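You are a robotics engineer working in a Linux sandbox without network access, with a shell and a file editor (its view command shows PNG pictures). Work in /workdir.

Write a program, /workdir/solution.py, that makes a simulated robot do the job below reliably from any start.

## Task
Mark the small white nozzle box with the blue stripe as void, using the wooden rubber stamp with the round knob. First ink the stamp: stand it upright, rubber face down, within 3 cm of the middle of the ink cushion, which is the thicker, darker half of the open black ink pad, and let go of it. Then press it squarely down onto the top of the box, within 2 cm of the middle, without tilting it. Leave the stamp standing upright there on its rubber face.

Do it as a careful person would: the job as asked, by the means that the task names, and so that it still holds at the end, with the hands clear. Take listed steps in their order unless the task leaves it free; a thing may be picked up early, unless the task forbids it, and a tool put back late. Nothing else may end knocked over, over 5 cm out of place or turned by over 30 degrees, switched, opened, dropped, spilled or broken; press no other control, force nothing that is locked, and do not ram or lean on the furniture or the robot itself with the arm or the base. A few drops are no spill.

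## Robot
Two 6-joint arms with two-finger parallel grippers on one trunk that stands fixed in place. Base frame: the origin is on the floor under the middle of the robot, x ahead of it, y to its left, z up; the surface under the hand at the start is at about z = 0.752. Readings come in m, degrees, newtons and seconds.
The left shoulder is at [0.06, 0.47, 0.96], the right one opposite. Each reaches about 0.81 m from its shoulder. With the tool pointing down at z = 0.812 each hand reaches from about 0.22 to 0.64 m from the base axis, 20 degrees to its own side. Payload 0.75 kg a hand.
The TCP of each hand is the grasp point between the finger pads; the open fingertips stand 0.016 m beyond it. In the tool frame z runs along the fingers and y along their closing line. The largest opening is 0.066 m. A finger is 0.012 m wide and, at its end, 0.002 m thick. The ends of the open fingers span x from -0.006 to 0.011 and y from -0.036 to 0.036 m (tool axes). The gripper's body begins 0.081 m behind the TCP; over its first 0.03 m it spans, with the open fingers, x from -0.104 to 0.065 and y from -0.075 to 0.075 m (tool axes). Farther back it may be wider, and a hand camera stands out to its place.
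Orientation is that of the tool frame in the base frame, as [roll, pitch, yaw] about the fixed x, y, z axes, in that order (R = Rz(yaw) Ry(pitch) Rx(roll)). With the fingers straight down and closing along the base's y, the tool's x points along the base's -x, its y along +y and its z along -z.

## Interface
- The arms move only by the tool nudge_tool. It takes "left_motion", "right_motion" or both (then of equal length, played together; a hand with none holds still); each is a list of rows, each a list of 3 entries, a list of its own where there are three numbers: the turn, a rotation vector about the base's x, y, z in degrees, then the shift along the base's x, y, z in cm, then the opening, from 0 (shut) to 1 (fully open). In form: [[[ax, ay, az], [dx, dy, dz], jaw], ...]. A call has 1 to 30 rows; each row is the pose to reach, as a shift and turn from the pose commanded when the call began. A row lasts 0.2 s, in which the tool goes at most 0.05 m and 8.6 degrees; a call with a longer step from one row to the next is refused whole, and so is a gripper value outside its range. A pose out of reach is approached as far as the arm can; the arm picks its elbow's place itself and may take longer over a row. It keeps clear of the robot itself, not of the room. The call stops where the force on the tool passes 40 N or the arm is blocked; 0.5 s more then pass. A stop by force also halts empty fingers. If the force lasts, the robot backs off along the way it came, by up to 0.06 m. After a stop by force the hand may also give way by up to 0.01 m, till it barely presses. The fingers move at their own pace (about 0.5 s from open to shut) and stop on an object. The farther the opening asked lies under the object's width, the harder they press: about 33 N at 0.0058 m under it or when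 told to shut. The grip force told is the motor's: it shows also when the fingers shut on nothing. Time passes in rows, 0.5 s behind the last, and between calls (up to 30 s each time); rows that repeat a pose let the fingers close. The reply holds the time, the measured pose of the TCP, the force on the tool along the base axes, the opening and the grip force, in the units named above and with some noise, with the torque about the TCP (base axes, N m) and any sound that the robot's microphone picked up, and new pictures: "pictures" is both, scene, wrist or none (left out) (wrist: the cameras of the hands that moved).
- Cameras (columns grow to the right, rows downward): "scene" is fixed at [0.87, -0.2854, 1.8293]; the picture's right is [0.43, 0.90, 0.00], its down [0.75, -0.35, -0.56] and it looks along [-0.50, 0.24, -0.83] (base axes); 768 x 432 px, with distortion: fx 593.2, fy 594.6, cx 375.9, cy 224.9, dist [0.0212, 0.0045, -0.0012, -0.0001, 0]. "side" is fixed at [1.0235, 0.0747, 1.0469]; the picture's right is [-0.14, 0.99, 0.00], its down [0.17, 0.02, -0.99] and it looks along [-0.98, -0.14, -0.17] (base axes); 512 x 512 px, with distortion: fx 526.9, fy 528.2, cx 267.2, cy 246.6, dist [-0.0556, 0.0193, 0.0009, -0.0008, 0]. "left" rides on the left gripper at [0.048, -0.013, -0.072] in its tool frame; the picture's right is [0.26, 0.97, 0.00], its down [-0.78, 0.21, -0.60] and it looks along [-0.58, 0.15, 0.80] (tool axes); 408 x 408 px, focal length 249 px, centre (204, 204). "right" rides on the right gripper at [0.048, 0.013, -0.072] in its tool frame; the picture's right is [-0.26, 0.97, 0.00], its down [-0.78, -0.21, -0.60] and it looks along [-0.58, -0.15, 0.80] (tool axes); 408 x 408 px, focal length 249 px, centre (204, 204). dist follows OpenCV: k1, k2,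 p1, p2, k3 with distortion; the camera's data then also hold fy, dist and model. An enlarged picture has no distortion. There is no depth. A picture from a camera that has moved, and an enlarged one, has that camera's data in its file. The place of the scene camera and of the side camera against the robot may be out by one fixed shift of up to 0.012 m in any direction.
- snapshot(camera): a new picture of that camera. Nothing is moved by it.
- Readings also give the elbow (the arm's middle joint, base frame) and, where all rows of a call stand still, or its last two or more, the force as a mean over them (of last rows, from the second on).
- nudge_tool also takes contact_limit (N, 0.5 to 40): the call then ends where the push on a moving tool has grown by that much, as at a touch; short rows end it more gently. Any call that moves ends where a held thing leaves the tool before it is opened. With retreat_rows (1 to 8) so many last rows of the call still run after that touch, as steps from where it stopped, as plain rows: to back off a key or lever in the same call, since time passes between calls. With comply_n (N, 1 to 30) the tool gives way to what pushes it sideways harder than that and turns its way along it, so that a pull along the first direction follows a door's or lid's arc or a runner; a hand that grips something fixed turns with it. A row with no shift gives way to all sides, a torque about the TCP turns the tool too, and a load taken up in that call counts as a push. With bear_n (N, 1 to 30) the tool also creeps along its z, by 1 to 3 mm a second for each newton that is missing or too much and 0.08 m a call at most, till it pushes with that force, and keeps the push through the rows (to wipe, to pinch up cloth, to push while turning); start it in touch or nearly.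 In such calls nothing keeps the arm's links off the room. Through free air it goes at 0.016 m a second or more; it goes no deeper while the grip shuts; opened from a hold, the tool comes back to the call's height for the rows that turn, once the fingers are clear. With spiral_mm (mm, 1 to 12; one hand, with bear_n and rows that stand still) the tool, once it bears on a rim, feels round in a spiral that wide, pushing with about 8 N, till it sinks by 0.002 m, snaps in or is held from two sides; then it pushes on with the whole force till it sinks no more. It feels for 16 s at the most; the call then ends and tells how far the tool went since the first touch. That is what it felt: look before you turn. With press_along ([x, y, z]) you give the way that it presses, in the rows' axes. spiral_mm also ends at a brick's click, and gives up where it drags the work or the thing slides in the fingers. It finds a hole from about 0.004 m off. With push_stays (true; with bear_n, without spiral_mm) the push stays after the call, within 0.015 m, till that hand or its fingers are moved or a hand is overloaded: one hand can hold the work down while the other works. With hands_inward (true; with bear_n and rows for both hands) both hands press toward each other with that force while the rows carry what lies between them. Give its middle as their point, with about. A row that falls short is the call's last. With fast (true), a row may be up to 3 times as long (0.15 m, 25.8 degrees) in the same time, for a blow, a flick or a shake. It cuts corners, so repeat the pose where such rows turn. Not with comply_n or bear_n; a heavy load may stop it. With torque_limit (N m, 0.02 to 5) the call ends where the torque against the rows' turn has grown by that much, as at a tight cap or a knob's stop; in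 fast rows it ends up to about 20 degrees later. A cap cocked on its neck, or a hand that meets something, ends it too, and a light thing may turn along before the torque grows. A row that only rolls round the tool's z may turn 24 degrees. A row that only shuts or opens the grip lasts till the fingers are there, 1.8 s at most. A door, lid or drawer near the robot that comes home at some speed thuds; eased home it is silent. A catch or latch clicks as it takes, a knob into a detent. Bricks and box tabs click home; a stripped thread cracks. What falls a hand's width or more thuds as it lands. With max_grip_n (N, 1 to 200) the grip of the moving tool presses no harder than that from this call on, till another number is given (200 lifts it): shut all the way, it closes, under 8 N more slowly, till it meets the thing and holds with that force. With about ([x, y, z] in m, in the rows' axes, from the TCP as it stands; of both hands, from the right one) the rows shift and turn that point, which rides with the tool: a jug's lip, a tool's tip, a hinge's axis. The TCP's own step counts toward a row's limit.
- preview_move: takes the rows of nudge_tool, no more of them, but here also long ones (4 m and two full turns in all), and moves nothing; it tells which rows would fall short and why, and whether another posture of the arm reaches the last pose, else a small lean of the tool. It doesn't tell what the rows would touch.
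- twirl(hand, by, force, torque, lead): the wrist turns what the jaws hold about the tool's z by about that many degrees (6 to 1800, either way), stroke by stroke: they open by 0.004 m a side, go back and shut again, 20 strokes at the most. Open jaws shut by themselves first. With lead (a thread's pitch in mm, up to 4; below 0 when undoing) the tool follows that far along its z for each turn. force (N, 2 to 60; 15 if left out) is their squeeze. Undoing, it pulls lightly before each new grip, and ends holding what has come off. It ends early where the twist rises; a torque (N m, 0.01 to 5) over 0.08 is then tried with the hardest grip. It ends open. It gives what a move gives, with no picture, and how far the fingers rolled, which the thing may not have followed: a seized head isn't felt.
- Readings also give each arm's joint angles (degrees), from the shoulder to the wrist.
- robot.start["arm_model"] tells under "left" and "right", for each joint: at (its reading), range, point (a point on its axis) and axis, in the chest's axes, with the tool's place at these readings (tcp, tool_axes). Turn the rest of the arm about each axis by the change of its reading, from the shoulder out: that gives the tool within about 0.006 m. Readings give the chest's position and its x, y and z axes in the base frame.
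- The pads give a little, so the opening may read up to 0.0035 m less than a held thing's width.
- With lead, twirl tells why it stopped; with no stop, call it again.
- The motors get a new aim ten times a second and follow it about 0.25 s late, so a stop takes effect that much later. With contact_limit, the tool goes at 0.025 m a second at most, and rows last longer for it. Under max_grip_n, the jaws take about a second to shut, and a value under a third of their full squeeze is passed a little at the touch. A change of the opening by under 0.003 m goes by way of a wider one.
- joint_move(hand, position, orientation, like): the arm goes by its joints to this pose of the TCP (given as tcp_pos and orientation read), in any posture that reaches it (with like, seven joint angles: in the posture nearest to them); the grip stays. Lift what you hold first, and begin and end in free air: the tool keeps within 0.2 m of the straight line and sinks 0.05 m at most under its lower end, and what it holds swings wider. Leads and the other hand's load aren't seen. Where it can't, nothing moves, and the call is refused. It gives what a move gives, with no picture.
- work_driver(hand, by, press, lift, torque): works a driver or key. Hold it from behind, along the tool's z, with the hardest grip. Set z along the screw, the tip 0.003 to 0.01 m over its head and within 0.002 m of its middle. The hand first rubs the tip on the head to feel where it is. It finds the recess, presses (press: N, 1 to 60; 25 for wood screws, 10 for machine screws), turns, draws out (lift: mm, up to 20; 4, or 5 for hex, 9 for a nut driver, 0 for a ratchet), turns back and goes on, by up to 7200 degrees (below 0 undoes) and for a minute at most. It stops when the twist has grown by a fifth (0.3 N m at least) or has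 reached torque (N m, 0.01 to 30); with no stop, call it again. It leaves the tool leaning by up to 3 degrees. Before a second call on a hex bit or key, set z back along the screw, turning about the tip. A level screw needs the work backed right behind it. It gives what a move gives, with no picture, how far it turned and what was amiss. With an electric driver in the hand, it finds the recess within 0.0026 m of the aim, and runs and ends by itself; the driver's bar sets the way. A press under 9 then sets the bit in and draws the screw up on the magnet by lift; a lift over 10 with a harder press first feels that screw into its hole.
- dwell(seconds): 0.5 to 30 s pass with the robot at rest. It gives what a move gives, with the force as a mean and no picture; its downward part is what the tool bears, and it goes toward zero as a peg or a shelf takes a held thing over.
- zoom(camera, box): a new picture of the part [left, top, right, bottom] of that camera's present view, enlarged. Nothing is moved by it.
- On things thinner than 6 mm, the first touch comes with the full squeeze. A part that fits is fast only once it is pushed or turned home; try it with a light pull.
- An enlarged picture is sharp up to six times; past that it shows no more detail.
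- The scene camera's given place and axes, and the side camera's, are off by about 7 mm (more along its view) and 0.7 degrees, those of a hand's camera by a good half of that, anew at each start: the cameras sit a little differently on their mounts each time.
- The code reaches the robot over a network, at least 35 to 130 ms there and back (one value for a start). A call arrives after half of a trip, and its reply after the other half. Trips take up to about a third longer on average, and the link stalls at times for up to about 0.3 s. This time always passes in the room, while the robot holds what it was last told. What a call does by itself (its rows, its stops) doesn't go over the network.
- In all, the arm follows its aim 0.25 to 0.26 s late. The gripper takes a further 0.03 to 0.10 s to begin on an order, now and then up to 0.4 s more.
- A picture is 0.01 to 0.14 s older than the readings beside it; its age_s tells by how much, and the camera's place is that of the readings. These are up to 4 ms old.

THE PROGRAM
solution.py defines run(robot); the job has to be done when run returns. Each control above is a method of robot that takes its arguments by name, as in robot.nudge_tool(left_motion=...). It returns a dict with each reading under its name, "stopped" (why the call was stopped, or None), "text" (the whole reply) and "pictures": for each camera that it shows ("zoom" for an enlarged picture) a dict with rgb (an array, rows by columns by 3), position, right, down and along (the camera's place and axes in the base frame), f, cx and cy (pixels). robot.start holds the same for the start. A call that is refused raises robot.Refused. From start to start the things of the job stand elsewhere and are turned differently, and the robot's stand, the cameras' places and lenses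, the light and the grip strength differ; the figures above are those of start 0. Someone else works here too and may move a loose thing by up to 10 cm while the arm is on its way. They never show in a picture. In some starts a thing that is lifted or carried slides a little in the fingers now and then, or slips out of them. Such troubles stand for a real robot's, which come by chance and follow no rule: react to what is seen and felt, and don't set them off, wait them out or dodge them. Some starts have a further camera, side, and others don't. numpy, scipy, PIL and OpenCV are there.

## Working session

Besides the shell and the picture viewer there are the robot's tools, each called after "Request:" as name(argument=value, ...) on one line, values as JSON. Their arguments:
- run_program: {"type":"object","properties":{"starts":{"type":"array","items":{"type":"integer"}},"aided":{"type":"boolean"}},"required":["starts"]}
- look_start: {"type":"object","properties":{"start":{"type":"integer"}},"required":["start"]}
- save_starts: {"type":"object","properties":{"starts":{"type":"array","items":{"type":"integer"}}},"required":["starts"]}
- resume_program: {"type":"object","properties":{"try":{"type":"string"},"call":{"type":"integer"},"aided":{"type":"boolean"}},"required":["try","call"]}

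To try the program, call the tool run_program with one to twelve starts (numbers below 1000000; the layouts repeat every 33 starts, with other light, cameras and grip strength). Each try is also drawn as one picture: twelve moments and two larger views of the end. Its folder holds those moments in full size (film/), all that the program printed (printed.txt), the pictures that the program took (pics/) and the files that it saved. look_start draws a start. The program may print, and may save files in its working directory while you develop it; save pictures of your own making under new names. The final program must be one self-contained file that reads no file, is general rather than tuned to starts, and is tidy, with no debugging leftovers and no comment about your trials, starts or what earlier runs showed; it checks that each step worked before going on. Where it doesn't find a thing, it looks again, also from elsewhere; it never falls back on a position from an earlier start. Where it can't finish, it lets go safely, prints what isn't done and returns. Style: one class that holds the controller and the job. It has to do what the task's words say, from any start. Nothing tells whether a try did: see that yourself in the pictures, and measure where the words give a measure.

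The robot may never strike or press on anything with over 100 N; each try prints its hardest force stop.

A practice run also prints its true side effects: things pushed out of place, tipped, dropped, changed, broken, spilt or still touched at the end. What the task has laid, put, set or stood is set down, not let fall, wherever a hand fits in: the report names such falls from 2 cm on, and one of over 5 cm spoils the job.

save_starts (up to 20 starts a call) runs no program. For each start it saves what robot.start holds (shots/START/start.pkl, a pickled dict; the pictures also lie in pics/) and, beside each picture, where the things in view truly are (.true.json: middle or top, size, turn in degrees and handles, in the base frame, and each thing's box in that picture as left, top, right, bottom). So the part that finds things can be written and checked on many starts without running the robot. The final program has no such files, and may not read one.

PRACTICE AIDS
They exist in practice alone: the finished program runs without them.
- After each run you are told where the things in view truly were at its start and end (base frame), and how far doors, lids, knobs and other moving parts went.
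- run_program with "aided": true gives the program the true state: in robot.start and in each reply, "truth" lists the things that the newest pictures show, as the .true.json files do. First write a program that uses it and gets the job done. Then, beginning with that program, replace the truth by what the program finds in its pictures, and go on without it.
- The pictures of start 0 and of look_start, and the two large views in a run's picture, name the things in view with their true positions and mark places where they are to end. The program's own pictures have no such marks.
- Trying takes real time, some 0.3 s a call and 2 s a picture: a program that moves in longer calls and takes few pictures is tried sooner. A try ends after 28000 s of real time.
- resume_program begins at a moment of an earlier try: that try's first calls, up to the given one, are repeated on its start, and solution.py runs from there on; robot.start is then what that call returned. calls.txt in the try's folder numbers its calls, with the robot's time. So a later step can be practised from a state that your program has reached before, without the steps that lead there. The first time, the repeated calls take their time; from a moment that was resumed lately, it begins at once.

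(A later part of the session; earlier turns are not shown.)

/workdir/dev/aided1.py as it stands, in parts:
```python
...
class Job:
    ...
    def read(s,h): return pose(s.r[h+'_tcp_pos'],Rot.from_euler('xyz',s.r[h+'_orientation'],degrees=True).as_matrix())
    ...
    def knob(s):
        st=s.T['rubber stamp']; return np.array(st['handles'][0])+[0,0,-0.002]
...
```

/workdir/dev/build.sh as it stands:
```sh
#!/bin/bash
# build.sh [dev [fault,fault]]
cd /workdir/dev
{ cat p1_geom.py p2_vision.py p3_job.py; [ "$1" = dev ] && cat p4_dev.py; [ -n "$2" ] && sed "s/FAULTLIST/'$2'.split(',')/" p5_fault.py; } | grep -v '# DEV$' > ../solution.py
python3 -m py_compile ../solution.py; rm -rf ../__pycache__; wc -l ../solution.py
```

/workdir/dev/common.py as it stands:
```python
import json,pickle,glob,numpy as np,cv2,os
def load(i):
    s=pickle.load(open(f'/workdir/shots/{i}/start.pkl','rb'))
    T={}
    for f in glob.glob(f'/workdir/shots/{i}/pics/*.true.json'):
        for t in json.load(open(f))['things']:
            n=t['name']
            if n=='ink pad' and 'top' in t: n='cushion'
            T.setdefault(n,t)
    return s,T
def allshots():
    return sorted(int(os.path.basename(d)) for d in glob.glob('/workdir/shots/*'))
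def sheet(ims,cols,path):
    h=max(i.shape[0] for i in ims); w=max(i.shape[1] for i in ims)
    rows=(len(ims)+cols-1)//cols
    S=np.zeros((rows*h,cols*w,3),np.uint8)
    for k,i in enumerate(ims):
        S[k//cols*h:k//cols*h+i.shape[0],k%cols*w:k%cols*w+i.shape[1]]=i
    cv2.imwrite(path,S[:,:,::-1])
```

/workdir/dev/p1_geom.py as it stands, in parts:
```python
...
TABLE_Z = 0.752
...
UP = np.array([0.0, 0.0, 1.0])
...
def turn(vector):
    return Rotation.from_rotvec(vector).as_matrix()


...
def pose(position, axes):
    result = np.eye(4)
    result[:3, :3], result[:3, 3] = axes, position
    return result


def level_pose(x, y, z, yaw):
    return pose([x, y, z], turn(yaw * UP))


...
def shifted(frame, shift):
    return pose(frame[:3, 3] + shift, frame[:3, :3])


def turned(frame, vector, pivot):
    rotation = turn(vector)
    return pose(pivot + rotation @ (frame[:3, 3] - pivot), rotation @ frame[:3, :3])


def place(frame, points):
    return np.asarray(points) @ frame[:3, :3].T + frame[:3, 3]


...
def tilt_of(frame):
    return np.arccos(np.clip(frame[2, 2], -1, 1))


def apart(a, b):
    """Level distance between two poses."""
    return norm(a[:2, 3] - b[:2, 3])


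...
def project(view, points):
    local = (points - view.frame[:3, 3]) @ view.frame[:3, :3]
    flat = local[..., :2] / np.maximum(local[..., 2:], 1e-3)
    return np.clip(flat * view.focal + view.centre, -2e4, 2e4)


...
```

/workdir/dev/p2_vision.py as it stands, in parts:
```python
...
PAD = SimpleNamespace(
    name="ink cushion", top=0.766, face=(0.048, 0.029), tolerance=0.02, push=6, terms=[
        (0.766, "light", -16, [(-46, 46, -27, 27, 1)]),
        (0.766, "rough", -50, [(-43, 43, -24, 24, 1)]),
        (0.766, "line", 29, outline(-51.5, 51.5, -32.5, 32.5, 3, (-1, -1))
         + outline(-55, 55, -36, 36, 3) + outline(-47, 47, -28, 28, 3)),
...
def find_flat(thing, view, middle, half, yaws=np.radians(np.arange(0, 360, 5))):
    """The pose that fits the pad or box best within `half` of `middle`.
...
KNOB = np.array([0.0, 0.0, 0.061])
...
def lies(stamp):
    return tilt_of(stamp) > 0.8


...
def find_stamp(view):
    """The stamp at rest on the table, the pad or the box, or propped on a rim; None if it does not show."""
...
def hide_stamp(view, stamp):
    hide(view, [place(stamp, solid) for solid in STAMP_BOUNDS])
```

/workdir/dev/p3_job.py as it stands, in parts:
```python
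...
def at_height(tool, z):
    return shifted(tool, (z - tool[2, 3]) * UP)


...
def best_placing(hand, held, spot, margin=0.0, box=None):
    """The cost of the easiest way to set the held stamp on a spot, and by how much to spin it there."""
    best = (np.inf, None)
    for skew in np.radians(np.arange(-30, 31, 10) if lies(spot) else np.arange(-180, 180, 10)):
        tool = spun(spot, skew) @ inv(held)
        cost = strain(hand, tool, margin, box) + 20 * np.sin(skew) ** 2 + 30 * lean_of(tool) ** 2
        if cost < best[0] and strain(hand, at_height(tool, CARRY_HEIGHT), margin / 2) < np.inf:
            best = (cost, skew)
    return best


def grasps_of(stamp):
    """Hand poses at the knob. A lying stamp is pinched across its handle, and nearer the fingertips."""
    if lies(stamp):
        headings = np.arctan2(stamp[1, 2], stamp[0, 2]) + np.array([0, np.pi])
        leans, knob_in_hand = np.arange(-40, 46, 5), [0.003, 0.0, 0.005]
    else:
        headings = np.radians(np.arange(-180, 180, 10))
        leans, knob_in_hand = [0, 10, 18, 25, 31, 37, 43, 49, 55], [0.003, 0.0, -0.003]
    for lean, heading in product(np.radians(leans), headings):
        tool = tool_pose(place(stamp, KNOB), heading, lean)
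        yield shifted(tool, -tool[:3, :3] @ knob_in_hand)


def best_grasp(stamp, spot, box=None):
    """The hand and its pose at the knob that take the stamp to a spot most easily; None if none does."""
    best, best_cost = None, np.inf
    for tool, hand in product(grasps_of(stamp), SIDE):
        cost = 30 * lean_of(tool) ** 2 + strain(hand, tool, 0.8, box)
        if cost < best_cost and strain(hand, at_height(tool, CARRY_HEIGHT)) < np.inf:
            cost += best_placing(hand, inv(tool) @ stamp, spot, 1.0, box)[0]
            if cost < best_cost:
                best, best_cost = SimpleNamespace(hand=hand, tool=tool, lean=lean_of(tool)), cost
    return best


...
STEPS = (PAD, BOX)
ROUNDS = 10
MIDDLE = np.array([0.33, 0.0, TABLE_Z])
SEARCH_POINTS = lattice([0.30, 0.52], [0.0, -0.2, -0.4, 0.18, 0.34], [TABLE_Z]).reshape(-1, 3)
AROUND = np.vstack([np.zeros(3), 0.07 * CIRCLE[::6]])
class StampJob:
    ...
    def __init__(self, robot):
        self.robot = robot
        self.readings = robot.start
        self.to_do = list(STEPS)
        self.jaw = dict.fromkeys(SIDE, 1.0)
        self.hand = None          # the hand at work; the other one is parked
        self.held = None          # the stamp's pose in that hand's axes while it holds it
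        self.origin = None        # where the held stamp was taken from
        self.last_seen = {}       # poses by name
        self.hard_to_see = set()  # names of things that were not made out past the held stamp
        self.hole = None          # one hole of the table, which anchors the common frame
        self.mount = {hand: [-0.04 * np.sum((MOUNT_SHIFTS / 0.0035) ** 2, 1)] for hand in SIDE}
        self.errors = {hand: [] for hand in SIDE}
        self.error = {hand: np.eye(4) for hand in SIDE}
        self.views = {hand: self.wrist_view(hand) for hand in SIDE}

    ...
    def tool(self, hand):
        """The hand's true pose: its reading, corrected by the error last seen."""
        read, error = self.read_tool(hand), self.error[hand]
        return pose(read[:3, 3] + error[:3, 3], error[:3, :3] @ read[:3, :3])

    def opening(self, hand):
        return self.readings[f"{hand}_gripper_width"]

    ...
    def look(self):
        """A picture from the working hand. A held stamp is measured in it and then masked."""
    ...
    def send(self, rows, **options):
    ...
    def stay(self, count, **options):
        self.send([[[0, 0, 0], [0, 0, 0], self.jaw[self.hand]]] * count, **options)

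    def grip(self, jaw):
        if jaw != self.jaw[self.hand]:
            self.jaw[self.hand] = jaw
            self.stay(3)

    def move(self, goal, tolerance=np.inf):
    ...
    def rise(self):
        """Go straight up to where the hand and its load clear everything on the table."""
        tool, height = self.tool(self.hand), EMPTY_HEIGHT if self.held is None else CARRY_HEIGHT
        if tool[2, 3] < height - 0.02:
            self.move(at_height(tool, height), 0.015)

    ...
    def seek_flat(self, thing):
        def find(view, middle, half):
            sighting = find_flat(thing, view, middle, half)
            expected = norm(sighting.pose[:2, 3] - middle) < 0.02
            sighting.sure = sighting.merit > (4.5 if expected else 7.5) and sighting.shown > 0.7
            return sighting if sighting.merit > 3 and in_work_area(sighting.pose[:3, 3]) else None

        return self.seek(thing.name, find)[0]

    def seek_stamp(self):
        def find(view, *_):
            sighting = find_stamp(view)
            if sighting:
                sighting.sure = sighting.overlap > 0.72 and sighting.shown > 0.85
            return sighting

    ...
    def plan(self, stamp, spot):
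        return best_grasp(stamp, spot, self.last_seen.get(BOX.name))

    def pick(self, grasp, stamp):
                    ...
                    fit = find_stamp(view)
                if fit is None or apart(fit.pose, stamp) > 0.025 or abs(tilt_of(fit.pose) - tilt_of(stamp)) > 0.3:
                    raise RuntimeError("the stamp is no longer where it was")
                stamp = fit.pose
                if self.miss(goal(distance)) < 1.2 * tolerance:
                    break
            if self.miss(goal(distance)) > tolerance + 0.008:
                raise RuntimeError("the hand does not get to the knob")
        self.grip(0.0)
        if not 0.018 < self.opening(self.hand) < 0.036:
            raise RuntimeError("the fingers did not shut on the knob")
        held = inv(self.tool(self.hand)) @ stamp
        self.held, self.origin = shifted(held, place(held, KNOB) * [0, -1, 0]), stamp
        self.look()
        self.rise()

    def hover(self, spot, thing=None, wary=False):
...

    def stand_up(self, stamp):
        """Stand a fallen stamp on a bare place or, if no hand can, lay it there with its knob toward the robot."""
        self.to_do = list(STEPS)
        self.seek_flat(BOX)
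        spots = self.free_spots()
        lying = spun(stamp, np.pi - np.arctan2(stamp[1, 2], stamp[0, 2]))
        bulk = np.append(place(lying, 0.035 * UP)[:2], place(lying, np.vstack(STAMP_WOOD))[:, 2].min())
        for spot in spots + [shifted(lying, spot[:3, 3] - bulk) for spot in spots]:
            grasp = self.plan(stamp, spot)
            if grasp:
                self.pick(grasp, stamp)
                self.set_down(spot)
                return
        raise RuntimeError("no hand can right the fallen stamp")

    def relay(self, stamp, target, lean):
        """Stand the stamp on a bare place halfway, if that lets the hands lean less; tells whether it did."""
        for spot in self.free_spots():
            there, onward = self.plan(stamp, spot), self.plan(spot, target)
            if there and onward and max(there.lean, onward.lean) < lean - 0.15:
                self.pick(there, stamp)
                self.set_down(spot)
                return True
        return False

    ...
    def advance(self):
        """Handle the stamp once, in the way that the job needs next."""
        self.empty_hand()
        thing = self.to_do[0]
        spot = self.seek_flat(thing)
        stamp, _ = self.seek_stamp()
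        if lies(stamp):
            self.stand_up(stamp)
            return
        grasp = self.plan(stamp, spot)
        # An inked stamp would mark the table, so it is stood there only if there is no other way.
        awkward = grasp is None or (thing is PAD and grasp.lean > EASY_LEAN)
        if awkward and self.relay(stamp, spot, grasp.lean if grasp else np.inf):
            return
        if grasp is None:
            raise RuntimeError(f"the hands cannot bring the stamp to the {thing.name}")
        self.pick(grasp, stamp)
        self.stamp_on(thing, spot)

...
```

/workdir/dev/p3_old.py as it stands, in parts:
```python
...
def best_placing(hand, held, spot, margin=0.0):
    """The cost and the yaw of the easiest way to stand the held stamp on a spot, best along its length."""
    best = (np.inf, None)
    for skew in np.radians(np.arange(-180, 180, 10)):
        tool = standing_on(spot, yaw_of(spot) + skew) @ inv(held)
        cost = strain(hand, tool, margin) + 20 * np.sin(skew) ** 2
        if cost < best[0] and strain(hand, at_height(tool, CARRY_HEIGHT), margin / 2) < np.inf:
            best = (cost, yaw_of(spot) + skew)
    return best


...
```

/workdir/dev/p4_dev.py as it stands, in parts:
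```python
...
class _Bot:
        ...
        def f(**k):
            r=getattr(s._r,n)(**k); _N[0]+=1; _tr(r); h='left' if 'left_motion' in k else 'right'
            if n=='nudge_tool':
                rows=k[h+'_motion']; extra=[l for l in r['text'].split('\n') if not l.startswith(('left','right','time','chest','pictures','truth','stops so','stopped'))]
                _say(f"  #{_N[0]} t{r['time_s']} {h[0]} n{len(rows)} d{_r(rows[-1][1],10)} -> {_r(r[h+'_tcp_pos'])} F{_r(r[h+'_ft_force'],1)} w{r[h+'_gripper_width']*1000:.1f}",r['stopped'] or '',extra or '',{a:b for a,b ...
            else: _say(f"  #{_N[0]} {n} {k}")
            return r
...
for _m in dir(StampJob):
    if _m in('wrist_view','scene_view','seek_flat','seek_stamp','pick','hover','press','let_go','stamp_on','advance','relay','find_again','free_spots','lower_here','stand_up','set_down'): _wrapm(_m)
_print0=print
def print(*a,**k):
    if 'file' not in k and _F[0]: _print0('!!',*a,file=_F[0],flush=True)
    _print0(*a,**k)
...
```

View /workdir/runs/014_start0/film.png

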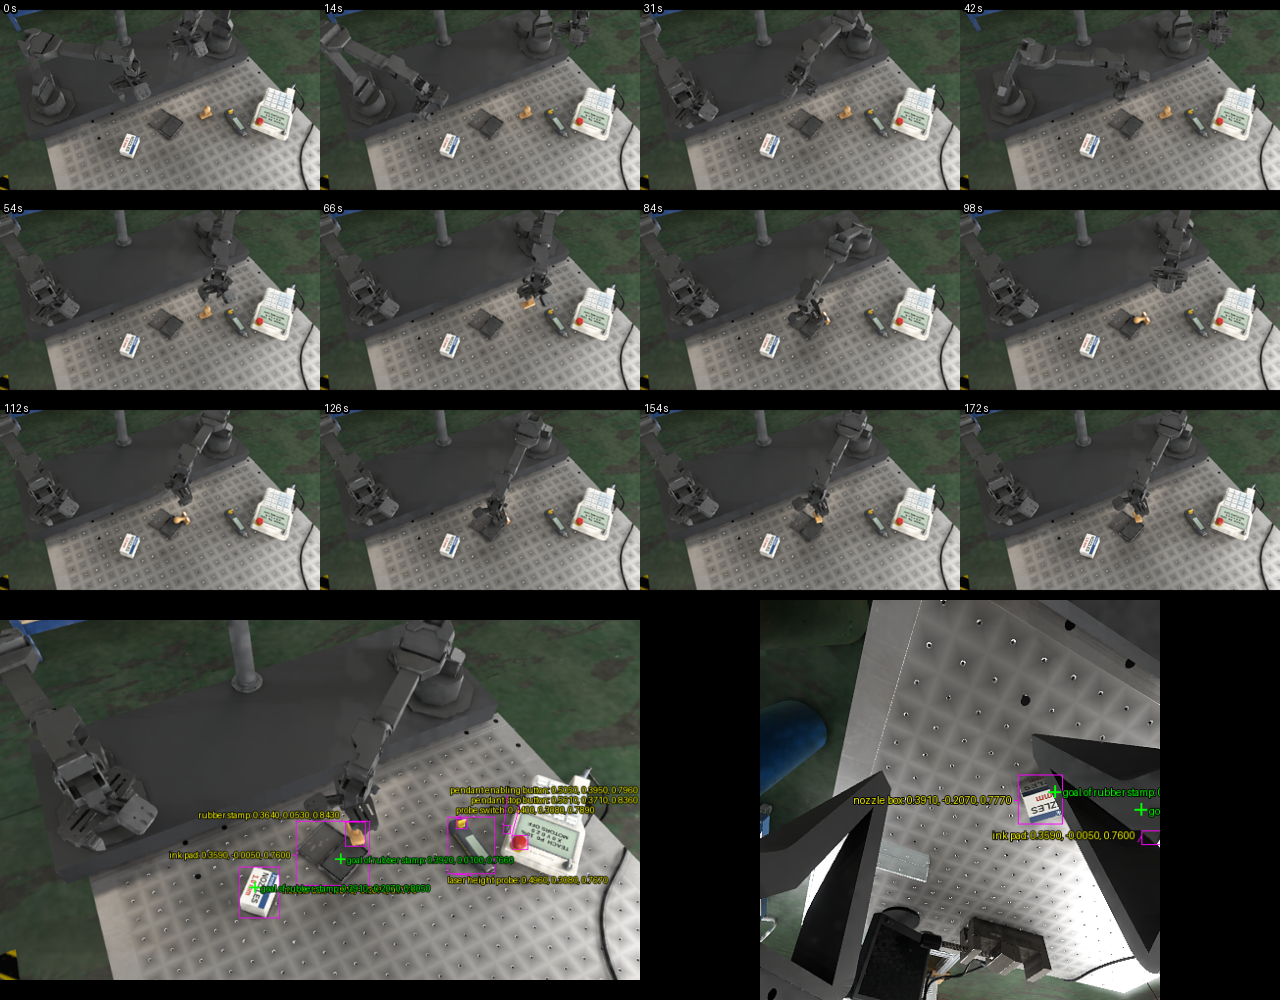

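```bash
cd /workdir/dev && cat > t_x.py <<'E'
from common import *
from p2_vision import *
V=pickle.load(open('../runs/014_start0/views.pkl','rb'))
last=None
for k,v in enumerate(V):
    t=v.T.get('cushion'); 
    if t and t['top']!=last: print(k,v.n,t['top'],t['yaw']); last=t['top']
V=pickle.load(open('../runs/012_start133/views.pkl','rb'))
for k,v in list(enumerate(V))[:36]:
    t=v.T.get('cushion'); s=v.T['rubber stamp']
    if v.held is not None or k<10 or v.cam=='scene': continue
    c=np.array(t['top']); px=project(v,c)
    if not (0<px[0]<408 and 0<px[1]<408): continue
    a=find_flat(PAD,v,c[:2],.15); f=find_stamp(v)
    if f: hide_stamp(v,f.pose)
    b=find_flat(PAD,v,c[:2],.15)
    print(k,t['top'],s['centre'],s['tilt'],'plain',np.round(a.pose[:2,3]*1e3),round(float(a.merit),1),round(a.shown,2),'masked',np.round(b.pose[:2,3]*1e3),round(float(b.merit),1),round(b.shown,2))
E
OMP_NUM_THREADS=1 python3 t_x.py
```

```text
0 0 [0.377, 0.015, 0.766] 117.0
19 58 [0.391, 0.012, 0.766] 115.0
21 62 [0.392, 0.011, 0.766] 114.0
22 64 [0.392, 0.01, 0.766] 114.0
14 [0.425, -0.206, 0.766] [0.424, -0.204, 0.805] 0 plain [ 422. -143.] 1.9 0.98 masked [ 422. -209.] 26.4 0.51
16 [0.425, -0.206, 0.766] [0.424, -0.204, 0.805] 0 plain [ 290. -347.] 2.1 0.0 masked [ 422. -206.] 15.6 0.25
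17 [0.425, -0.206, 0.766] [0.424, -0.204, 0.805] 0 plain [ 422. -143.] 2.9 1.0 masked [ 422. -209.] 27.6 0.51
18 [0.425, -0.206, 0.766] [0.424, -0.204, 0.805] 0 plain [ 332. -188.] 6.1 0.11 masked [ 422. -206.] 23.8 0.41
19 [0.425, -0.206, 0.766] [0.424, -0.204, 0.805] 0 plain [ 332. -188.] 6.1 0.11 masked [ 422. -206.] 20.4 0.37
20 [0.425, -0.206, 0.766] [0.424, -0.204, 0.805] 0 plain [ 320. -206.] 5.8 0.11 masked [ 422. -206.] 17.4 0.32
22 [0.425, -0.206, 0.766] [0.41, -0.222, 0.805] 0 plain [ 326. -203.] 2.6 0.11 masked [ 422. -209.] 14.5 0.63
25 [0.425, -0.206, 0.766] [0.41, -0.222, 0.805] 0 plain [ 416. -140.] 5.5 0.99 masked [ 422. -206.] 10.2 0.22
26 [0.425, -0.206, 0.766] [0.41, -0.222, 0.805] 0 plain [ 503. -353.] 2.5 0.0 masked [ 422. -209.] 16.1 0.58
27 [0.425, -0.206, 0.766] [0.41, -0.222, 0.805] 0 plain [ 422. -218.] 3.7 0.07 masked [ 422. -218.] 3.7 0.07
28 [0.425, -0.206, 0.766] [0.41, -0.222, 0.805] 0 plain [ 416. -302.] 2.8 0.12 masked [ 422. -209.] 12.8 0.41
32 [0.425, -0.206, 0.766] [0.41, -0.222, 0.805] 0 plain [ 323. -245.] 1.7 0.07 masked [ 422. -209.] 15.6 0.63
```

```bash
cd /workdir && awk '/view17 /{c=1} /view23 /{c=0} c' runs/012_start133/trace.txt | cut -c1-170; cd dev; python3 - <<'E'
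from common import *
V=pickle.load(open('../runs/012_start133/views.pkl','rb'))
last=None
for k,v in enumerate(V):
    t=v.T.get('rubber stamp'); 
    if t and t['centre']!=last: print(k,v.n,t['centre'],t['yaw'],t['tilt']); last=t['centre']
V=pickle.load(open('../runs/014_start0/views.pkl','rb'))
for k,v in enumerate(V):
    t=v.T.get('ink pad'); print(k,v.n,t and t['centre'],end=' | ')
E
```

```text
    view17 r grid 72 err [-2,-2,-4] [-3,-1,1]
    find_stamp [421,-205,766] y1 t0.0 ov0.87 sh1.00 TRUE [424,-204,805] y1.0 t0 (1.3s)
    best_grasp right head20 lean0 to [414,-338,802] y-160 t0.0 (0.3s)
PICK
  #43 t114.5 r n7 d[-18,-19,3] -> [426,-198,952] F[16,13,1] w65.8   
  #44 t115.8 r n4 d[0,-4,-23] -> [425,-202,929] F[16,12,-1] w65.8   
  #45 t116.6 r n1 d[0,0,0] -> [425,-202,929] F[16,11,0] w65.8   
    view18 r grid 62 err [-3,-2,-4] [-3,-2,1]
    fit_stamp [420,-205,766] y1 t0.2 ov0.88 sh1.00 TRUE [424,-204,805] y1.0 t0 (0.5s)
  #46 t119.2 r n5 d[1,0,-61] -> [426,-202,885] F[2,2,6] w65.8   
  #47 t120.4 r n3 d[-1,0,-16] -> [423,-204,865] F[-14,-8,0] w65.8   
  #48 t121.1 r n1 d[0,0,0] -> [423,-204,865] F[-13,-9,0] w65.8   
    view19 r grid 53 err [-3,-2,-3] [-3,-1,2]
    fit_stamp [420,-205,766] y1 t0.3 ov0.89 sh1.00 TRUE [424,-204,805] y1.0 t0 (0.4s)
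  #49 t123.5 r n4 d[3,2,-38] -> [429,-200,831] F[2,1,5] w65.8   
  #50 t124.7 r n3 d[-3,-2,-3] -> [426,-202,826] F[-2,-1,3] w65.8   
  #51 t125.4 r n1 d[0,0,0] -> [426,-202,826] F[-1,0,4] w65.8   
    view20 r grid 41 err [-3,-2,-3] [-3,-1,2]
    fit_stamp [420,-206,766] y1 t0.4 ov0.88 sh1.00 TRUE [424,-204,805] y1.0 t0 (0.5s)
  #52 t127.6 r n3 d[0,0,0] -> [425,-202,826] F[-3,-2,4] w26.9   
  #53 t128.3 r n1 d[0,0,0] -> [425,-202,826] F[-2,-2,4] w26.9   
    view21 r grid 18 err [-4,-1,-2] [-3,-1,2]
    fit_stamp [419,-205,768] y1 t1.4 ov0.91 sh0.85 TRUE [424,-203,805] y1.0 t0 (0.3s)
  #54 t131.3 r n9 d[0,0,91] -> [422,-204,897] F[0,0,-9] w26.9   
  #55 t132.7 r n4 d[3,2,20] -> [427,-201,920] F[7,5,-4] w26.9   
STAMP_ON nozzle box
FIND_AGAIN nozzle box
  #56 t135.2 r n10 d[-49,-55,-3] -> [379,-255,925] F[13,8,-1] w0.0   
!! Setback: the stamp left the fingers
ADVANCE
LET_GO
  #57 t136.8 r n3 d[0,0,0] -> [378,-255,925] F[11,8,0] w65.4   
  #58 t138.2 r n4 d[0,0,37] -> [378,-255,958] F[1,0,-8] w65.4   
SEEK_FLAT ink cushion
  #59 t140.1 r n7 d[69,67,4] -> [448,-189,972] F[-18,-12,-5] w65.4   
  #60 t140.9 r n1 d[0,0,0] -> [448,-189,972] F[-17,-13,-6] w65.4   
    view22 r grid 75 err [-4,-1,-5] [-3,-2,1]
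    find_flat ion h0.15 [327,-206,766] y110 t0.0 m2.7 sh0.11 TRUE [425,-206,766] y-3.0 tNone (0.9s)
  #61 t146.1 r n15 d[-144,-230,83] -> [308,-417,1056] F[12,4,4] w65.4   
  #62 zoom {'camera': 'scene', 'box': [57, 113, 768, 432]}
0 0 [0.214, -0.033, 0.791] -90.0 0
9 18 [0.214, -0.034, 0.791] -90.0 0
10 22 [0.44, -0.099, 0.912] -86.0 2
11 26 [0.428, -0.208, 0.849] 2.0 1
12 28 [0.423, -0.205, 0.818] 1.0 1
13 30 [0.424, -0.204, 0.805] 1.0 0
21 53 [0.424, -0.203, 0.805] 1.0 0
22 60 [0.41, -0.222, 0.805] 2.0 0
0 0 [0.345, -0.001, 0.76] | 1 0 [0.345, -0.001, 0.76] | 2 3 [0.345, -0.001, 0.76] | 3 5 [0.345, -0.001, 0.76] | 4 7 [0.345, -0.001, 0.76] | 5 9 [0.345, -0.001, 0.76] | 6 11 [0.345, -0.001, 0.76] | 7 14 [0.345, -0.001, 0.76] | 8 18 [0.345, -0.001, 0.76] | 9 20 [0.345, -0.001, 0.76] | 10 22 [0.345, -0.001, 0.76] | 11 24 [0.345, -0.001, 0.76] | 12 29 [0.345, -0.001, 0.76] | 13 31 [0.345, -0.001, 0.76] | 14 47 [0.345, -0.001, 0.76] | 15 49 [0.345, -0.001, 0.76] | 16 52 [0.345, -0.001, 0.76] | 17 54 [0.345, -0.001, 0.76] | 18 56 [0.345, -0.001, 0.76] | 19 58 [0.359, -0.004, 0.76] | 20 60 [0.359, -0.003, 0.76] | 21 62 [0.359, -0.004, 0.76] | 22 64 [0.359, -0.005, 0.76] | 23 66 [0.359, -0.005, 0.76] | 24 68 [0.359, -0.005, 0.76] | 25 70 [0.359, -0.005, 0.76] | 26 72 [0.359, -0.005, 0.76] | 27 75 [0.359, -0.005, 0.76] | 28 77 [0.359, -0.005, 0.76] | 
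```

```bash
cd /workdir/dev && cp p3_job.py p3_v2.py && python3 - <<'E'
s=open('p3_job.py').read()
def rep(a,b):
    global s
    assert s.count(a)==1,(s.count(a),a)
    s=s.replace(a,b)
rep('''    for skew in np.radians(np.arange(-30, 31, 10) if lies(spot) else np.arange(-180, 180, 10)):''','''    for skew in np.radians(np.arange(-180, 180, 10)):''')
rep('''def grasps_of(stamp):
    """Hand poses at the knob. A lying stamp is pinched across its handle, and nearer the fingertips."""
    if lies(stamp):
        headings = np.arctan2(stamp[1, 2], stamp[0, 2]) + np.array([0, np.pi])
        leans, knob_in_hand = np.arange(-40, 46, 5), [0.003, 0.0, 0.005]
''','''def hanging(stamp):
    """The stamp as it hangs from its knob once lifted: a lying one swings upright."""
    if not lies(stamp):
        return stamp
    hinge = np.cross(stamp[:3, 2], UP)
    return turned(stamp, tilt_of(stamp) * hinge / norm(hinge), place(stamp, KNOB))


def grasps_of(stamp):
    """Hand poses at the knob. A lying stamp is pinched across its handle, and nearer the fingertips."""
    if lies(stamp):
        headings = np.arctan2(stamp[1, 2], stamp[0, 2]) + np.array([0, np.pi])
        leans, knob_in_hand = np.arange(-40, 46, 5), [0.0045, 0.0, 0.001]
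''')
rep('''best_placing(hand, inv(tool) @ stamp, spot, 1.0, box)[0]''','''best_placing(hand, inv(tool) @ hanging(stamp), spot, 1.0, box)[0]''')
rep('''    def grip(self, jaw):
        if jaw != self.jaw[self.hand]:
            self.jaw[self.hand] = jaw
            self.stay(3)
''','''    def grip(self, jaw, force=FIRM_GRIP):
        self.jaw[self.hand] = jaw
        self.stay(3 if force == FIRM_GRIP else 8, max_grip_n=force)
''')
rep('''ROUNDS = 10
''','''ROUNDS = 10
FIRM_GRIP, LIGHT_GRIP = 200, 2
''')
rep('''        def find(view, middle, half):
            sighting = find_flat(thing, view, middle, half)
            expected = norm(sighting.pose[:2, 3] - middle) < 0.02
            sighting.sure = sighting.merit > (4.5 if expected else 7.5) and sighting.shown > 0.7
''','''        def find(view, middle, half):
            stamp = find_stamp(view)
            if stamp:
                hide_stamp(view, stamp.pose)
            sighting = find_flat(thing, view, middle, half)
            expected = norm(sighting.pose[:2, 3] - middle) < 0.02
            covered = stamp and apart(stamp.pose, sighting.pose) < 0.07
            sighting.sure = sighting.merit > (4.5 if expected else 7.5) and sighting.shown > (0.35 if covered else 0.7)
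''')
rep('''        self.grip(0.0)
        if not 0.018 < self.opening(self.hand) < 0.036:
            raise RuntimeError("the fingers did not shut on the knob")
        held = inv(self.tool(self.hand)) @ stamp
        self.held, self.origin = shifted(held, place(held, KNOB) * [0, -1, 0]), stamp
        self.look()
        self.rise()
''','''        self.grip(0.0, LIGHT_GRIP if lies(stamp) else FIRM_GRIP)
        if not 0.018 < self.opening(self.hand) < 0.036:
            raise RuntimeError("the fingers did not shut on the knob")
        held = inv(self.tool(self.hand)) @ hanging(stamp)
        self.held, self.origin = shifted(held, place(held, KNOB) * [0, -1, 0]), stamp
        if lies(stamp):
            self.origin = at_height(hanging(stamp), TABLE_Z)
            self.swing_upright()
        self.look()
        self.rise()

    def swing_upright(self):
        """Lift the lightly pinched knob slowly, so that the stamp swings under it, and then hold it fast."""
        self.send([[[0, 0, 0], [0, 0, height], 0.0] for height in np.linspace(0.35, 10.5, 30)])
        self.stay(15)
        self.grip(0.0)
''')
rep('''        self.held = None
        self.grip(1.0)
        tool''','''        self.held = None
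        if self.jaw[self.hand] < 1:
            self.grip(1.0)
        tool''')
a=s.index('    def stand_up(self'); b=s.index('    def relay(self')
s=s[:a]+s[b:]
rep('''        thing = self.to_do[0]
        spot = self.seek_flat(thing)
        stamp, _ = self.seek_stamp()
        if lies(stamp):
            self.stand_up(stamp)
            return
        grasp = self.plan(stamp, spot)
''','''        thing = self.to_do[0]
        spot = self.seek_flat(thing)
        stamp, _ = self.seek_stamp()
        if lies(stamp) and thing is not PAD:
            self.to_do = list(STEPS)
            raise RuntimeError("the inked stamp has fallen over")
        grasp = self.plan(stamp, spot)
''')
open('p3_job.py','w').write(s)
E
cat > t_lieplan.py <<'E'
from p3_job import *
pad=level_pose(.40,-.1,.766,.3)
for x in (.20,.23,.28,.35,.42,.5,.56):
    row=[]
    for y in (-.4,-.3,-.2,-.1,0,.1,.2,.3):
        n=m=0
        for a in np.radians(range(0,360,45)):
            st=pose([0,0,0],turn(a*UP)@turn([np.pi/2,0,0])); st=shifted(st,np.array([x,y,.767])-place(st,KNOB))
            g=best_grasp(st,pad); n+=g is not None
            m+= g is not None or any(best_grasp(st,level_pose(px,py,TABLE_Z,0)) for px,py in((.32,0.02),(.37,-.13),(.37,.12)))
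        row.append(f"{n}/{m}")
    print(x,*row)
E
time OMP_NUM_THREADS=1 python3 t_lieplan.py
```

```text
0.2 2/2 2/2 2/2 2/2 2/2 0/2 0/2 0/2
0.23 6/6 6/6 6/6 6/6 6/6 6/6 6/6 6/6
0.28 8/8 8/8 8/8 8/8 8/8 8/8 8/8 8/8
0.35 8/8 8/8 8/8 8/8 8/8 8/8 8/8 8/8
0.42 8/8 8/8 8/8 8/8 8/8 6/8 8/8 8/8
0.5 8/8 8/8 8/8 8/8 8/8 8/8 6/8 8/8
0.56 8/8 8/8 8/8 6/6 4/4 6/6 8/8 8/8
real	0m33.940s
user	0m33.765s
sys	0m0.129s
```

```bash
cd /workdir/dev && python3 - <<'E'
s=open('p3_job.py').read()
a='''        if lies(stamp) and thing is not PAD:
            self.to_do = list(STEPS)
            raise RuntimeError("the inked stamp has fallen over")
'''
assert a in s
open('p3_job.py','w').write(s.replace(a,''))
s=open('p4_dev.py').read()
open('p4_dev.py','w').write(s.replace("'stand_up'","'swing_upright'"))
E
./build.sh dev drop
```

```text
1186 ../solution.py
```

Request:
run_program(starts=[132,133,135,137], aided=true)

```text
start 132: the program ran to its end; ended at 809 s after 298 calls; force stops 0; side effects: stamp tipped; stamp was dropped, not set down; stamp was not pressed home; picture: runs/015_start132/film.png
truly, at the start (base frame, m): rubber stamp middle [0.39, 0.2, 0.791], turned -90.0 degrees; ink pad top [0.377, 0.015, 0.766], turned 117.0 degrees; nozzle box middle [0.391, -0.207, 0.777], turned -44.0 degrees; probe switch middle [0.44, 0.308, 0.789], turned to -0.0 degrees (shut 0.0, open 60.0); laser height probe middle [0.495, 0.308, 0.767], turned 0.0 degrees; ink pad middle [0.345, -0.001, 0.76], turned 117.0 degrees; pendant stop button middle [0.56, 0.371, 0.836], slid to 0.0 (shut 0.0, open 0.006); pendant enabling button middle [0.505, 0.395, 0.796], slid to -0.0 (shut 0.0, open 0.003); RUN key middle [0.488, 0.484, 0.812], slid to -0.0 (shut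 0.0, open 0.002); HOLD key middle [0.471, 0.506, 0.812], slid to -0.0 (shut 0.0, open 0.002); SPEED key middle [0.511, 0.502, 0.812], slid to -0.0 (shut 0.0, open 0.002); GAS key middle [0.453, 0.529, 0.812], slid to -0.0 (shut 0.0, open 0.002); REC key middle [0.494, 0.524, 0.812], slid to -0.0 (shut 0.0, open 0.002); teach pendant middle [0.506, 0.539, 0.785], turned -142.0 degrees; CLEAR key middle [0.436, 0.551, 0.812], slid to -0.0 (shut 0.0, open 0.002); pendant mode switch middle [0.651, 0.438, 0.826], turned to 0.0 degrees (shut 0.0, open 60.0)
truly, at the end (base frame, m): rubber stamp middle [0.264, -0.082, 0.768], turned 14.0 degrees; ink pad top [0.378, 0.016, 0.766], turned 117.0 degrees; nozzle box middle [0.391, -0.207, 0.777], turned -44.0 degrees; GAS key middle [0.453, 0.529, 0.812], slid to -0.0 (shut 0.0, open 0.002); CLEAR key middle [0.436, 0.551, 0.812], slid to -0.0 (shut 0.0, open 0.002); HOLD key middle [0.471, 0.506, 0.812], slid to -0.0 (shut 0.0, open 0.002); RUN key middle [0.488, 0.484, 0.812], slid to -0.0 (shut 0.0, open 0.002); probe switch middle [0.44, 0.308, 0.789], turned to -0.0 degrees (shut 0.0, open 60.0); DEL key middle [0.476, 0.547, 0.812], slid to -0.0 (shut 0.0, open 0.002); HOME key middle [0.459, 0.569, 0.812], slid to -0.0 (shut 0.0, open 0.002); REC key middle [0.494, 0.524, 0.812], slid to -0.0 (shut 0.0, open 0.002); pendant enabling button middle [0.505, 0.395, 0.796], slid to -0.0 (shut 0.0, open 0.003); SPEED key middle [0.511, 0.502, 0.812], slid to -0.0 (shut 0.0, open 0.002); pendant stop button middle [0.56, 0.371, 0.836], slid to 0.0 (shut 0.0, open 0.006); Y plus key middle [0.499, 0.565, 0.812], slid to -0.0 (shut 0.0, open 0.002); Z plus key middle [0.481, 0.587, 0.812], slid to -0.0 (shut 0.0, open 0.002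)
truly, parts that move: probe switch turns from 0 (shut) to 60 (open) degrees: -0 at the start, -0 to -0 on the way, -0 at the end; pendant stop button slides from 0 (shut) to 6 (open) mm: 0 at the start, 0 to 0 on the way, 0 at the end; pendant enabling button slides from 0 (shut) to 3 (open) mm: -0 at the start, -0 to -0 on the way, -0 at the end; RUN key slides from 0 (shut) to 2 (open) mm: -0 at the start, -0 to -0 on the way, -0 at the end; HOLD key slides from 0 (shut) to 2 (open) mm: -0 at the start, -0 to -0 on the way, -0 at the end; SPEED key slides from 0 (shut) to 2 (open) mm: -0 at the start, -0 to -0 on the way, -0 at the end; GAS key slides from 0 (shut) to 2 (open) mm: -0 at the start, -0 to -0 on the way, -0 at the end; REC key slides from 0 (shut) to 2 (open) mm: -0 at the start, -0 to -0 on the way, -0 at the end
FAULT drop 1
Setback: the stamp left the fingers
Setback: the stamp was not found
Setback: the stamp was not found
Setback: the stamp was not found
Setback: the stamp was not found
Setback: the stamp was not found
Setback: the stamp was not found
Setback: the stamp was not found
Setback: the stamp was not found
Not done: the stamp has not been pressed onto the ink cushion.
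Not done: the stamp has not been pressed onto the nozzle box.
calls 298 views 126 cpu 180

start 133: the program ran to its end; ended at 248 s after 121 calls; force stops 0; side effects: none; picture: runs/015_start133/film.png
truly, at the start (base frame, m): rubber stamp middle [0.214, -0.033, 0.791], turned -90.0 degrees; ink pad top [0.425, -0.206, 0.766], turned -3.0 degrees; nozzle box middle [0.417, -0.338, 0.777], turned -162.0 degrees; probe switch middle [0.363, 0.17, 0.789], turned to -0.0 degrees (shut 0.0, open 60.0); laser height probe middle [0.418, 0.17, 0.767], turned 0.0 degrees; ink pad middle [0.427, -0.17, 0.76], turned -3.0 degrees; clear spatter guard middle [0.667, -0.45, 0.787], turned -90.0 degrees
truly, at the end (base frame, m): rubber stamp middle [0.417, -0.334, 0.841], turned 15.0 degrees; ink pad top [0.419, -0.208, 0.766], turned -4.0 degrees; nozzle box middle [0.417, -0.338, 0.777], turned -162.0 degrees; pendant stop button middle [0.56, 0.321, 0.836], slid to 0.0 (shut 0.0, open 0.006); teach pendant middle [0.506, 0.489, 0.785], turned -142.0 degrees; probe switch middle [0.363, 0.17, 0.789], turned to -0.0 degrees (shut 0.0, open 60.0); ink pad middle [0.421, -0.173, 0.76], turned -4.0 degrees; laser height probe middle [0.418, 0.17, 0.767], turned 0.0 degrees; clear spatter guard middle [0.667, -0.45, 0.787], turned -90.0 degrees
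truly, parts that move: probe switch turns from 0 (shut) to 60 (open) degrees: -0 at the start, -0 to -0 on the way, -0 at the end; pendant stop button slides from 0 (shut) to 6 (open) mm: 0 at the start, 0 to 0 on the way, 0 at the end; vise screw turns from 0 (shut) to 360 (open) degrees: 0 at the start, 0 to 0 on the way, 0 at the end; vise jaw slides from -70 (shut) to 36 (open) mm: 0 at the start, 0 to 0 on the way, 0 at the end; CLEAR key slides from 0 (shut) to 2 (open) mm: -0 at the start, -0 to -0 on the way, -0 at the end; GAS key slides from 0 (shut) to 2 (open) mm: -0 at the start, -0 to -0 on the way, -0 at the end; HOLD key slides from 0 (shut) to 2 (open) mm: -0 at the start, -0 to -0 on the way, -0 at the end; HOME key slides from 0 (shut) to 2 (open) mm: -0 at the start, -0 to -0 on the way, -0 at the end
FAULT drop 1
Setback: the stamp left the fingers
calls 121 views 44 cpu 55

start 135: the program ran to its end; ended at 482 s after 148 calls; force stops 0; side effects: stamp tipped; stamp was dropped, not set down; stamp was not pressed home; picture: runs/015_start135/film.png
truly, at the start (base frame, m): rubber stamp middle [0.347, 0.126, 0.791], turned -90.0 degrees; ink pad top [0.466, -0.167, 0.766], turned -36.0 degrees; nozzle box middle [0.294, -0.246, 0.777], turned 6.0 degrees; probe switch middle [0.39, 0.22, 0.789], turned to -0.0 degrees (shut 0.0, open 60.0); laser height probe middle [0.446, 0.22, 0.767], turned 0.0 degrees; ink pad middle [0.487, -0.137, 0.76], turned -36.0 degrees; clear spatter guard middle [0.717, -0.4, 0.787], turned -90.0 degrees; pendant stop button middle [0.611, 0.371, 0.836], slid to 0.0 (shut 0.0, open 0.006); pendant enabling button middle [0.555, 0.395, 0.796], slid to -0.0 (shut 0.0, open 0.003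)
truly, at the end (base frame, m): rubber stamp middle [0.575, -0.186, 0.769], turned -157.0 degrees; ink pad top [0.466, -0.167, 0.766], turned -35.0 degrees; nozzle box middle [0.294, -0.246, 0.777], turned 6.0 degrees; CLEAR key middle [0.486, 0.551, 0.812], slid to -0.0 (shut 0.0, open 0.002); GAS key middle [0.503, 0.529, 0.812], slid to -0.0 (shut 0.0, open 0.002); HOLD key middle [0.521, 0.506, 0.812], slid to -0.0 (shut 0.0, open 0.002); probe switch middle [0.39, 0.22, 0.789], turned to -0.0 degrees (shut 0.0, open 60.0); RUN key middle [0.539, 0.484, 0.812], slid to -0.0 (shut 0.0, open 0.002); HOME key middle [0.509, 0.569, 0.812], slid to -0.0 (shut 0.0, open 0.002); DEL key middle [0.526, 0.547, 0.812], slid to -0.0 (shut 0.0, open 0.002); REC key middle [0.544, 0.524, 0.812], slid to -0.0 (shut 0.0, open 0.002); pendant enabling button middle [0.555, 0.395, 0.796], slid to -0.0 (shut 0.0, open 0.003); SPEED key middle [0.561, 0.502, 0.812], slid to -0.0 (shut 0.0, open 0.002); Z plus key middle [0.532, 0.587, 0.812], slid to -0.0 (shut 0.0, open 0.002); laser height probe middle [0.446, 0.22, 0.767], turned 0.0 degrees; Y plus key middle [0.549, 0.564, 0.812], slid to -0.0 (shut 0.0, open 0.002)
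truly, parts that move: probe switch turns from 0 (shut) to 60 (open) degrees: -0 at the start, -0 to -0 on the way, -0 at the end; pendant stop button slides from 0 (shut) to 6 (open) mm: 0 at the start, 0 to 0 on the way, 0 at the end; pendant enabling button slides from 0 (shut) to 3 (open) mm: -0 at the start, -0 to -0 on the way, -0 at the end; CLEAR key slides from 0 (shut) to 2 (open) mm: -0 at the start, -0 to -0 on the way, -0 at the end; GAS key slides from 0 (shut) to 2 (open) mm: -0 at the start, -0 to -0 on the way, -0 at the end; HOLD key slides from 0 (shut) to 2 (open) mm: -0 at the start, -0 to -0 on the way, -0 at the end; RUN key slides from 0 (shut) to 2 (open) mm: -0 at the start, -0 to -0 on the way, -0 at the end; HOME key slides from 0 (shut) to 2 (open) mm: -0 at the start, -0 to -0 on the way, -0 at the end
FAULT drop 1
Setback: the stamp left the fingers
Setback: the hands cannot bring the stamp to the ink cushion
Setback: the hands cannot bring the stamp to the ink cushion
Setback: the hands cannot bring the stamp to the ink cushion
Setback: the hands cannot bring the stamp to the ink cushion
Setback: the hands cannot bring the stamp to the ink cushion
Setback: the hands cannot bring the stamp to the ink cushion
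Setback: the hands cannot bring the stamp to the ink cushion
Setback: the hands cannot bring the stamp to the ink cushion
Not done: the stamp has not been pressed onto the ink cushion.
Not done: the stamp has not been pressed onto the nozzle box.
calls 148 views 56 cpu 145

start 137: the program ran to its end; ended at 500 s after 195 calls; force stops 0; side effects: none; picture: runs/015_start137/film.png
truly, at the start (base frame, m): rubber stamp middle [0.308, 0.283, 0.791], turned -90.0 degrees; ink pad top [0.284, 0.011, 0.766], turned -115.0 degrees; nozzle box middle [0.372, -0.15, 0.777], turned 18.0 degrees; probe switch middle [0.386, 0.42, 0.789], turned to -0.0 degrees (shut 0.0, open 60.0); laser height probe middle [0.441, 0.42, 0.767], turned 0.0 degrees; ink pad middle [0.317, -0.004, 0.76], turned -115.0 degrees
truly, at the end (base frame, m): rubber stamp middle [0.373, -0.145, 0.841], turned -161.0 degrees; ink pad top [0.284, 0.013, 0.766], turned -114.0 degrees; nozzle box middle [0.372, -0.149, 0.777], turned 18.0 degrees; probe switch middle [0.386, 0.42, 0.789], turned to -0.0 degrees (shut 0.0, open 60.0); laser height probe middle [0.441, 0.42, 0.767], turned 0.0 degrees
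truly, parts that move: probe switch turns from 0 (shut) to 60 (open) degrees: -0 at the start, -0 to -0 on the way, -0 at the end; pendant enabling button slides from 0 (shut) to 3 (open) mm: -0 at the start, -0 to -0 on the way, -0 at the end; pendant stop button slides from 0 (shut) to 6 (open) mm: 0 at the start, 0 to 0 on the way, 0 at the end
FAULT drop 0
Setback: the stamp left the fingers
Setback: the stamp is no longer where it was
Setback: the left hand was stopped in row 27 (left hand): the held thing left the tool; the commanded pose is now the measured one
Setback: the stamp left the fingers
Setback: the stamp does not stand on the middle of the nozzle box
calls 195 views 74 cpu 150
```

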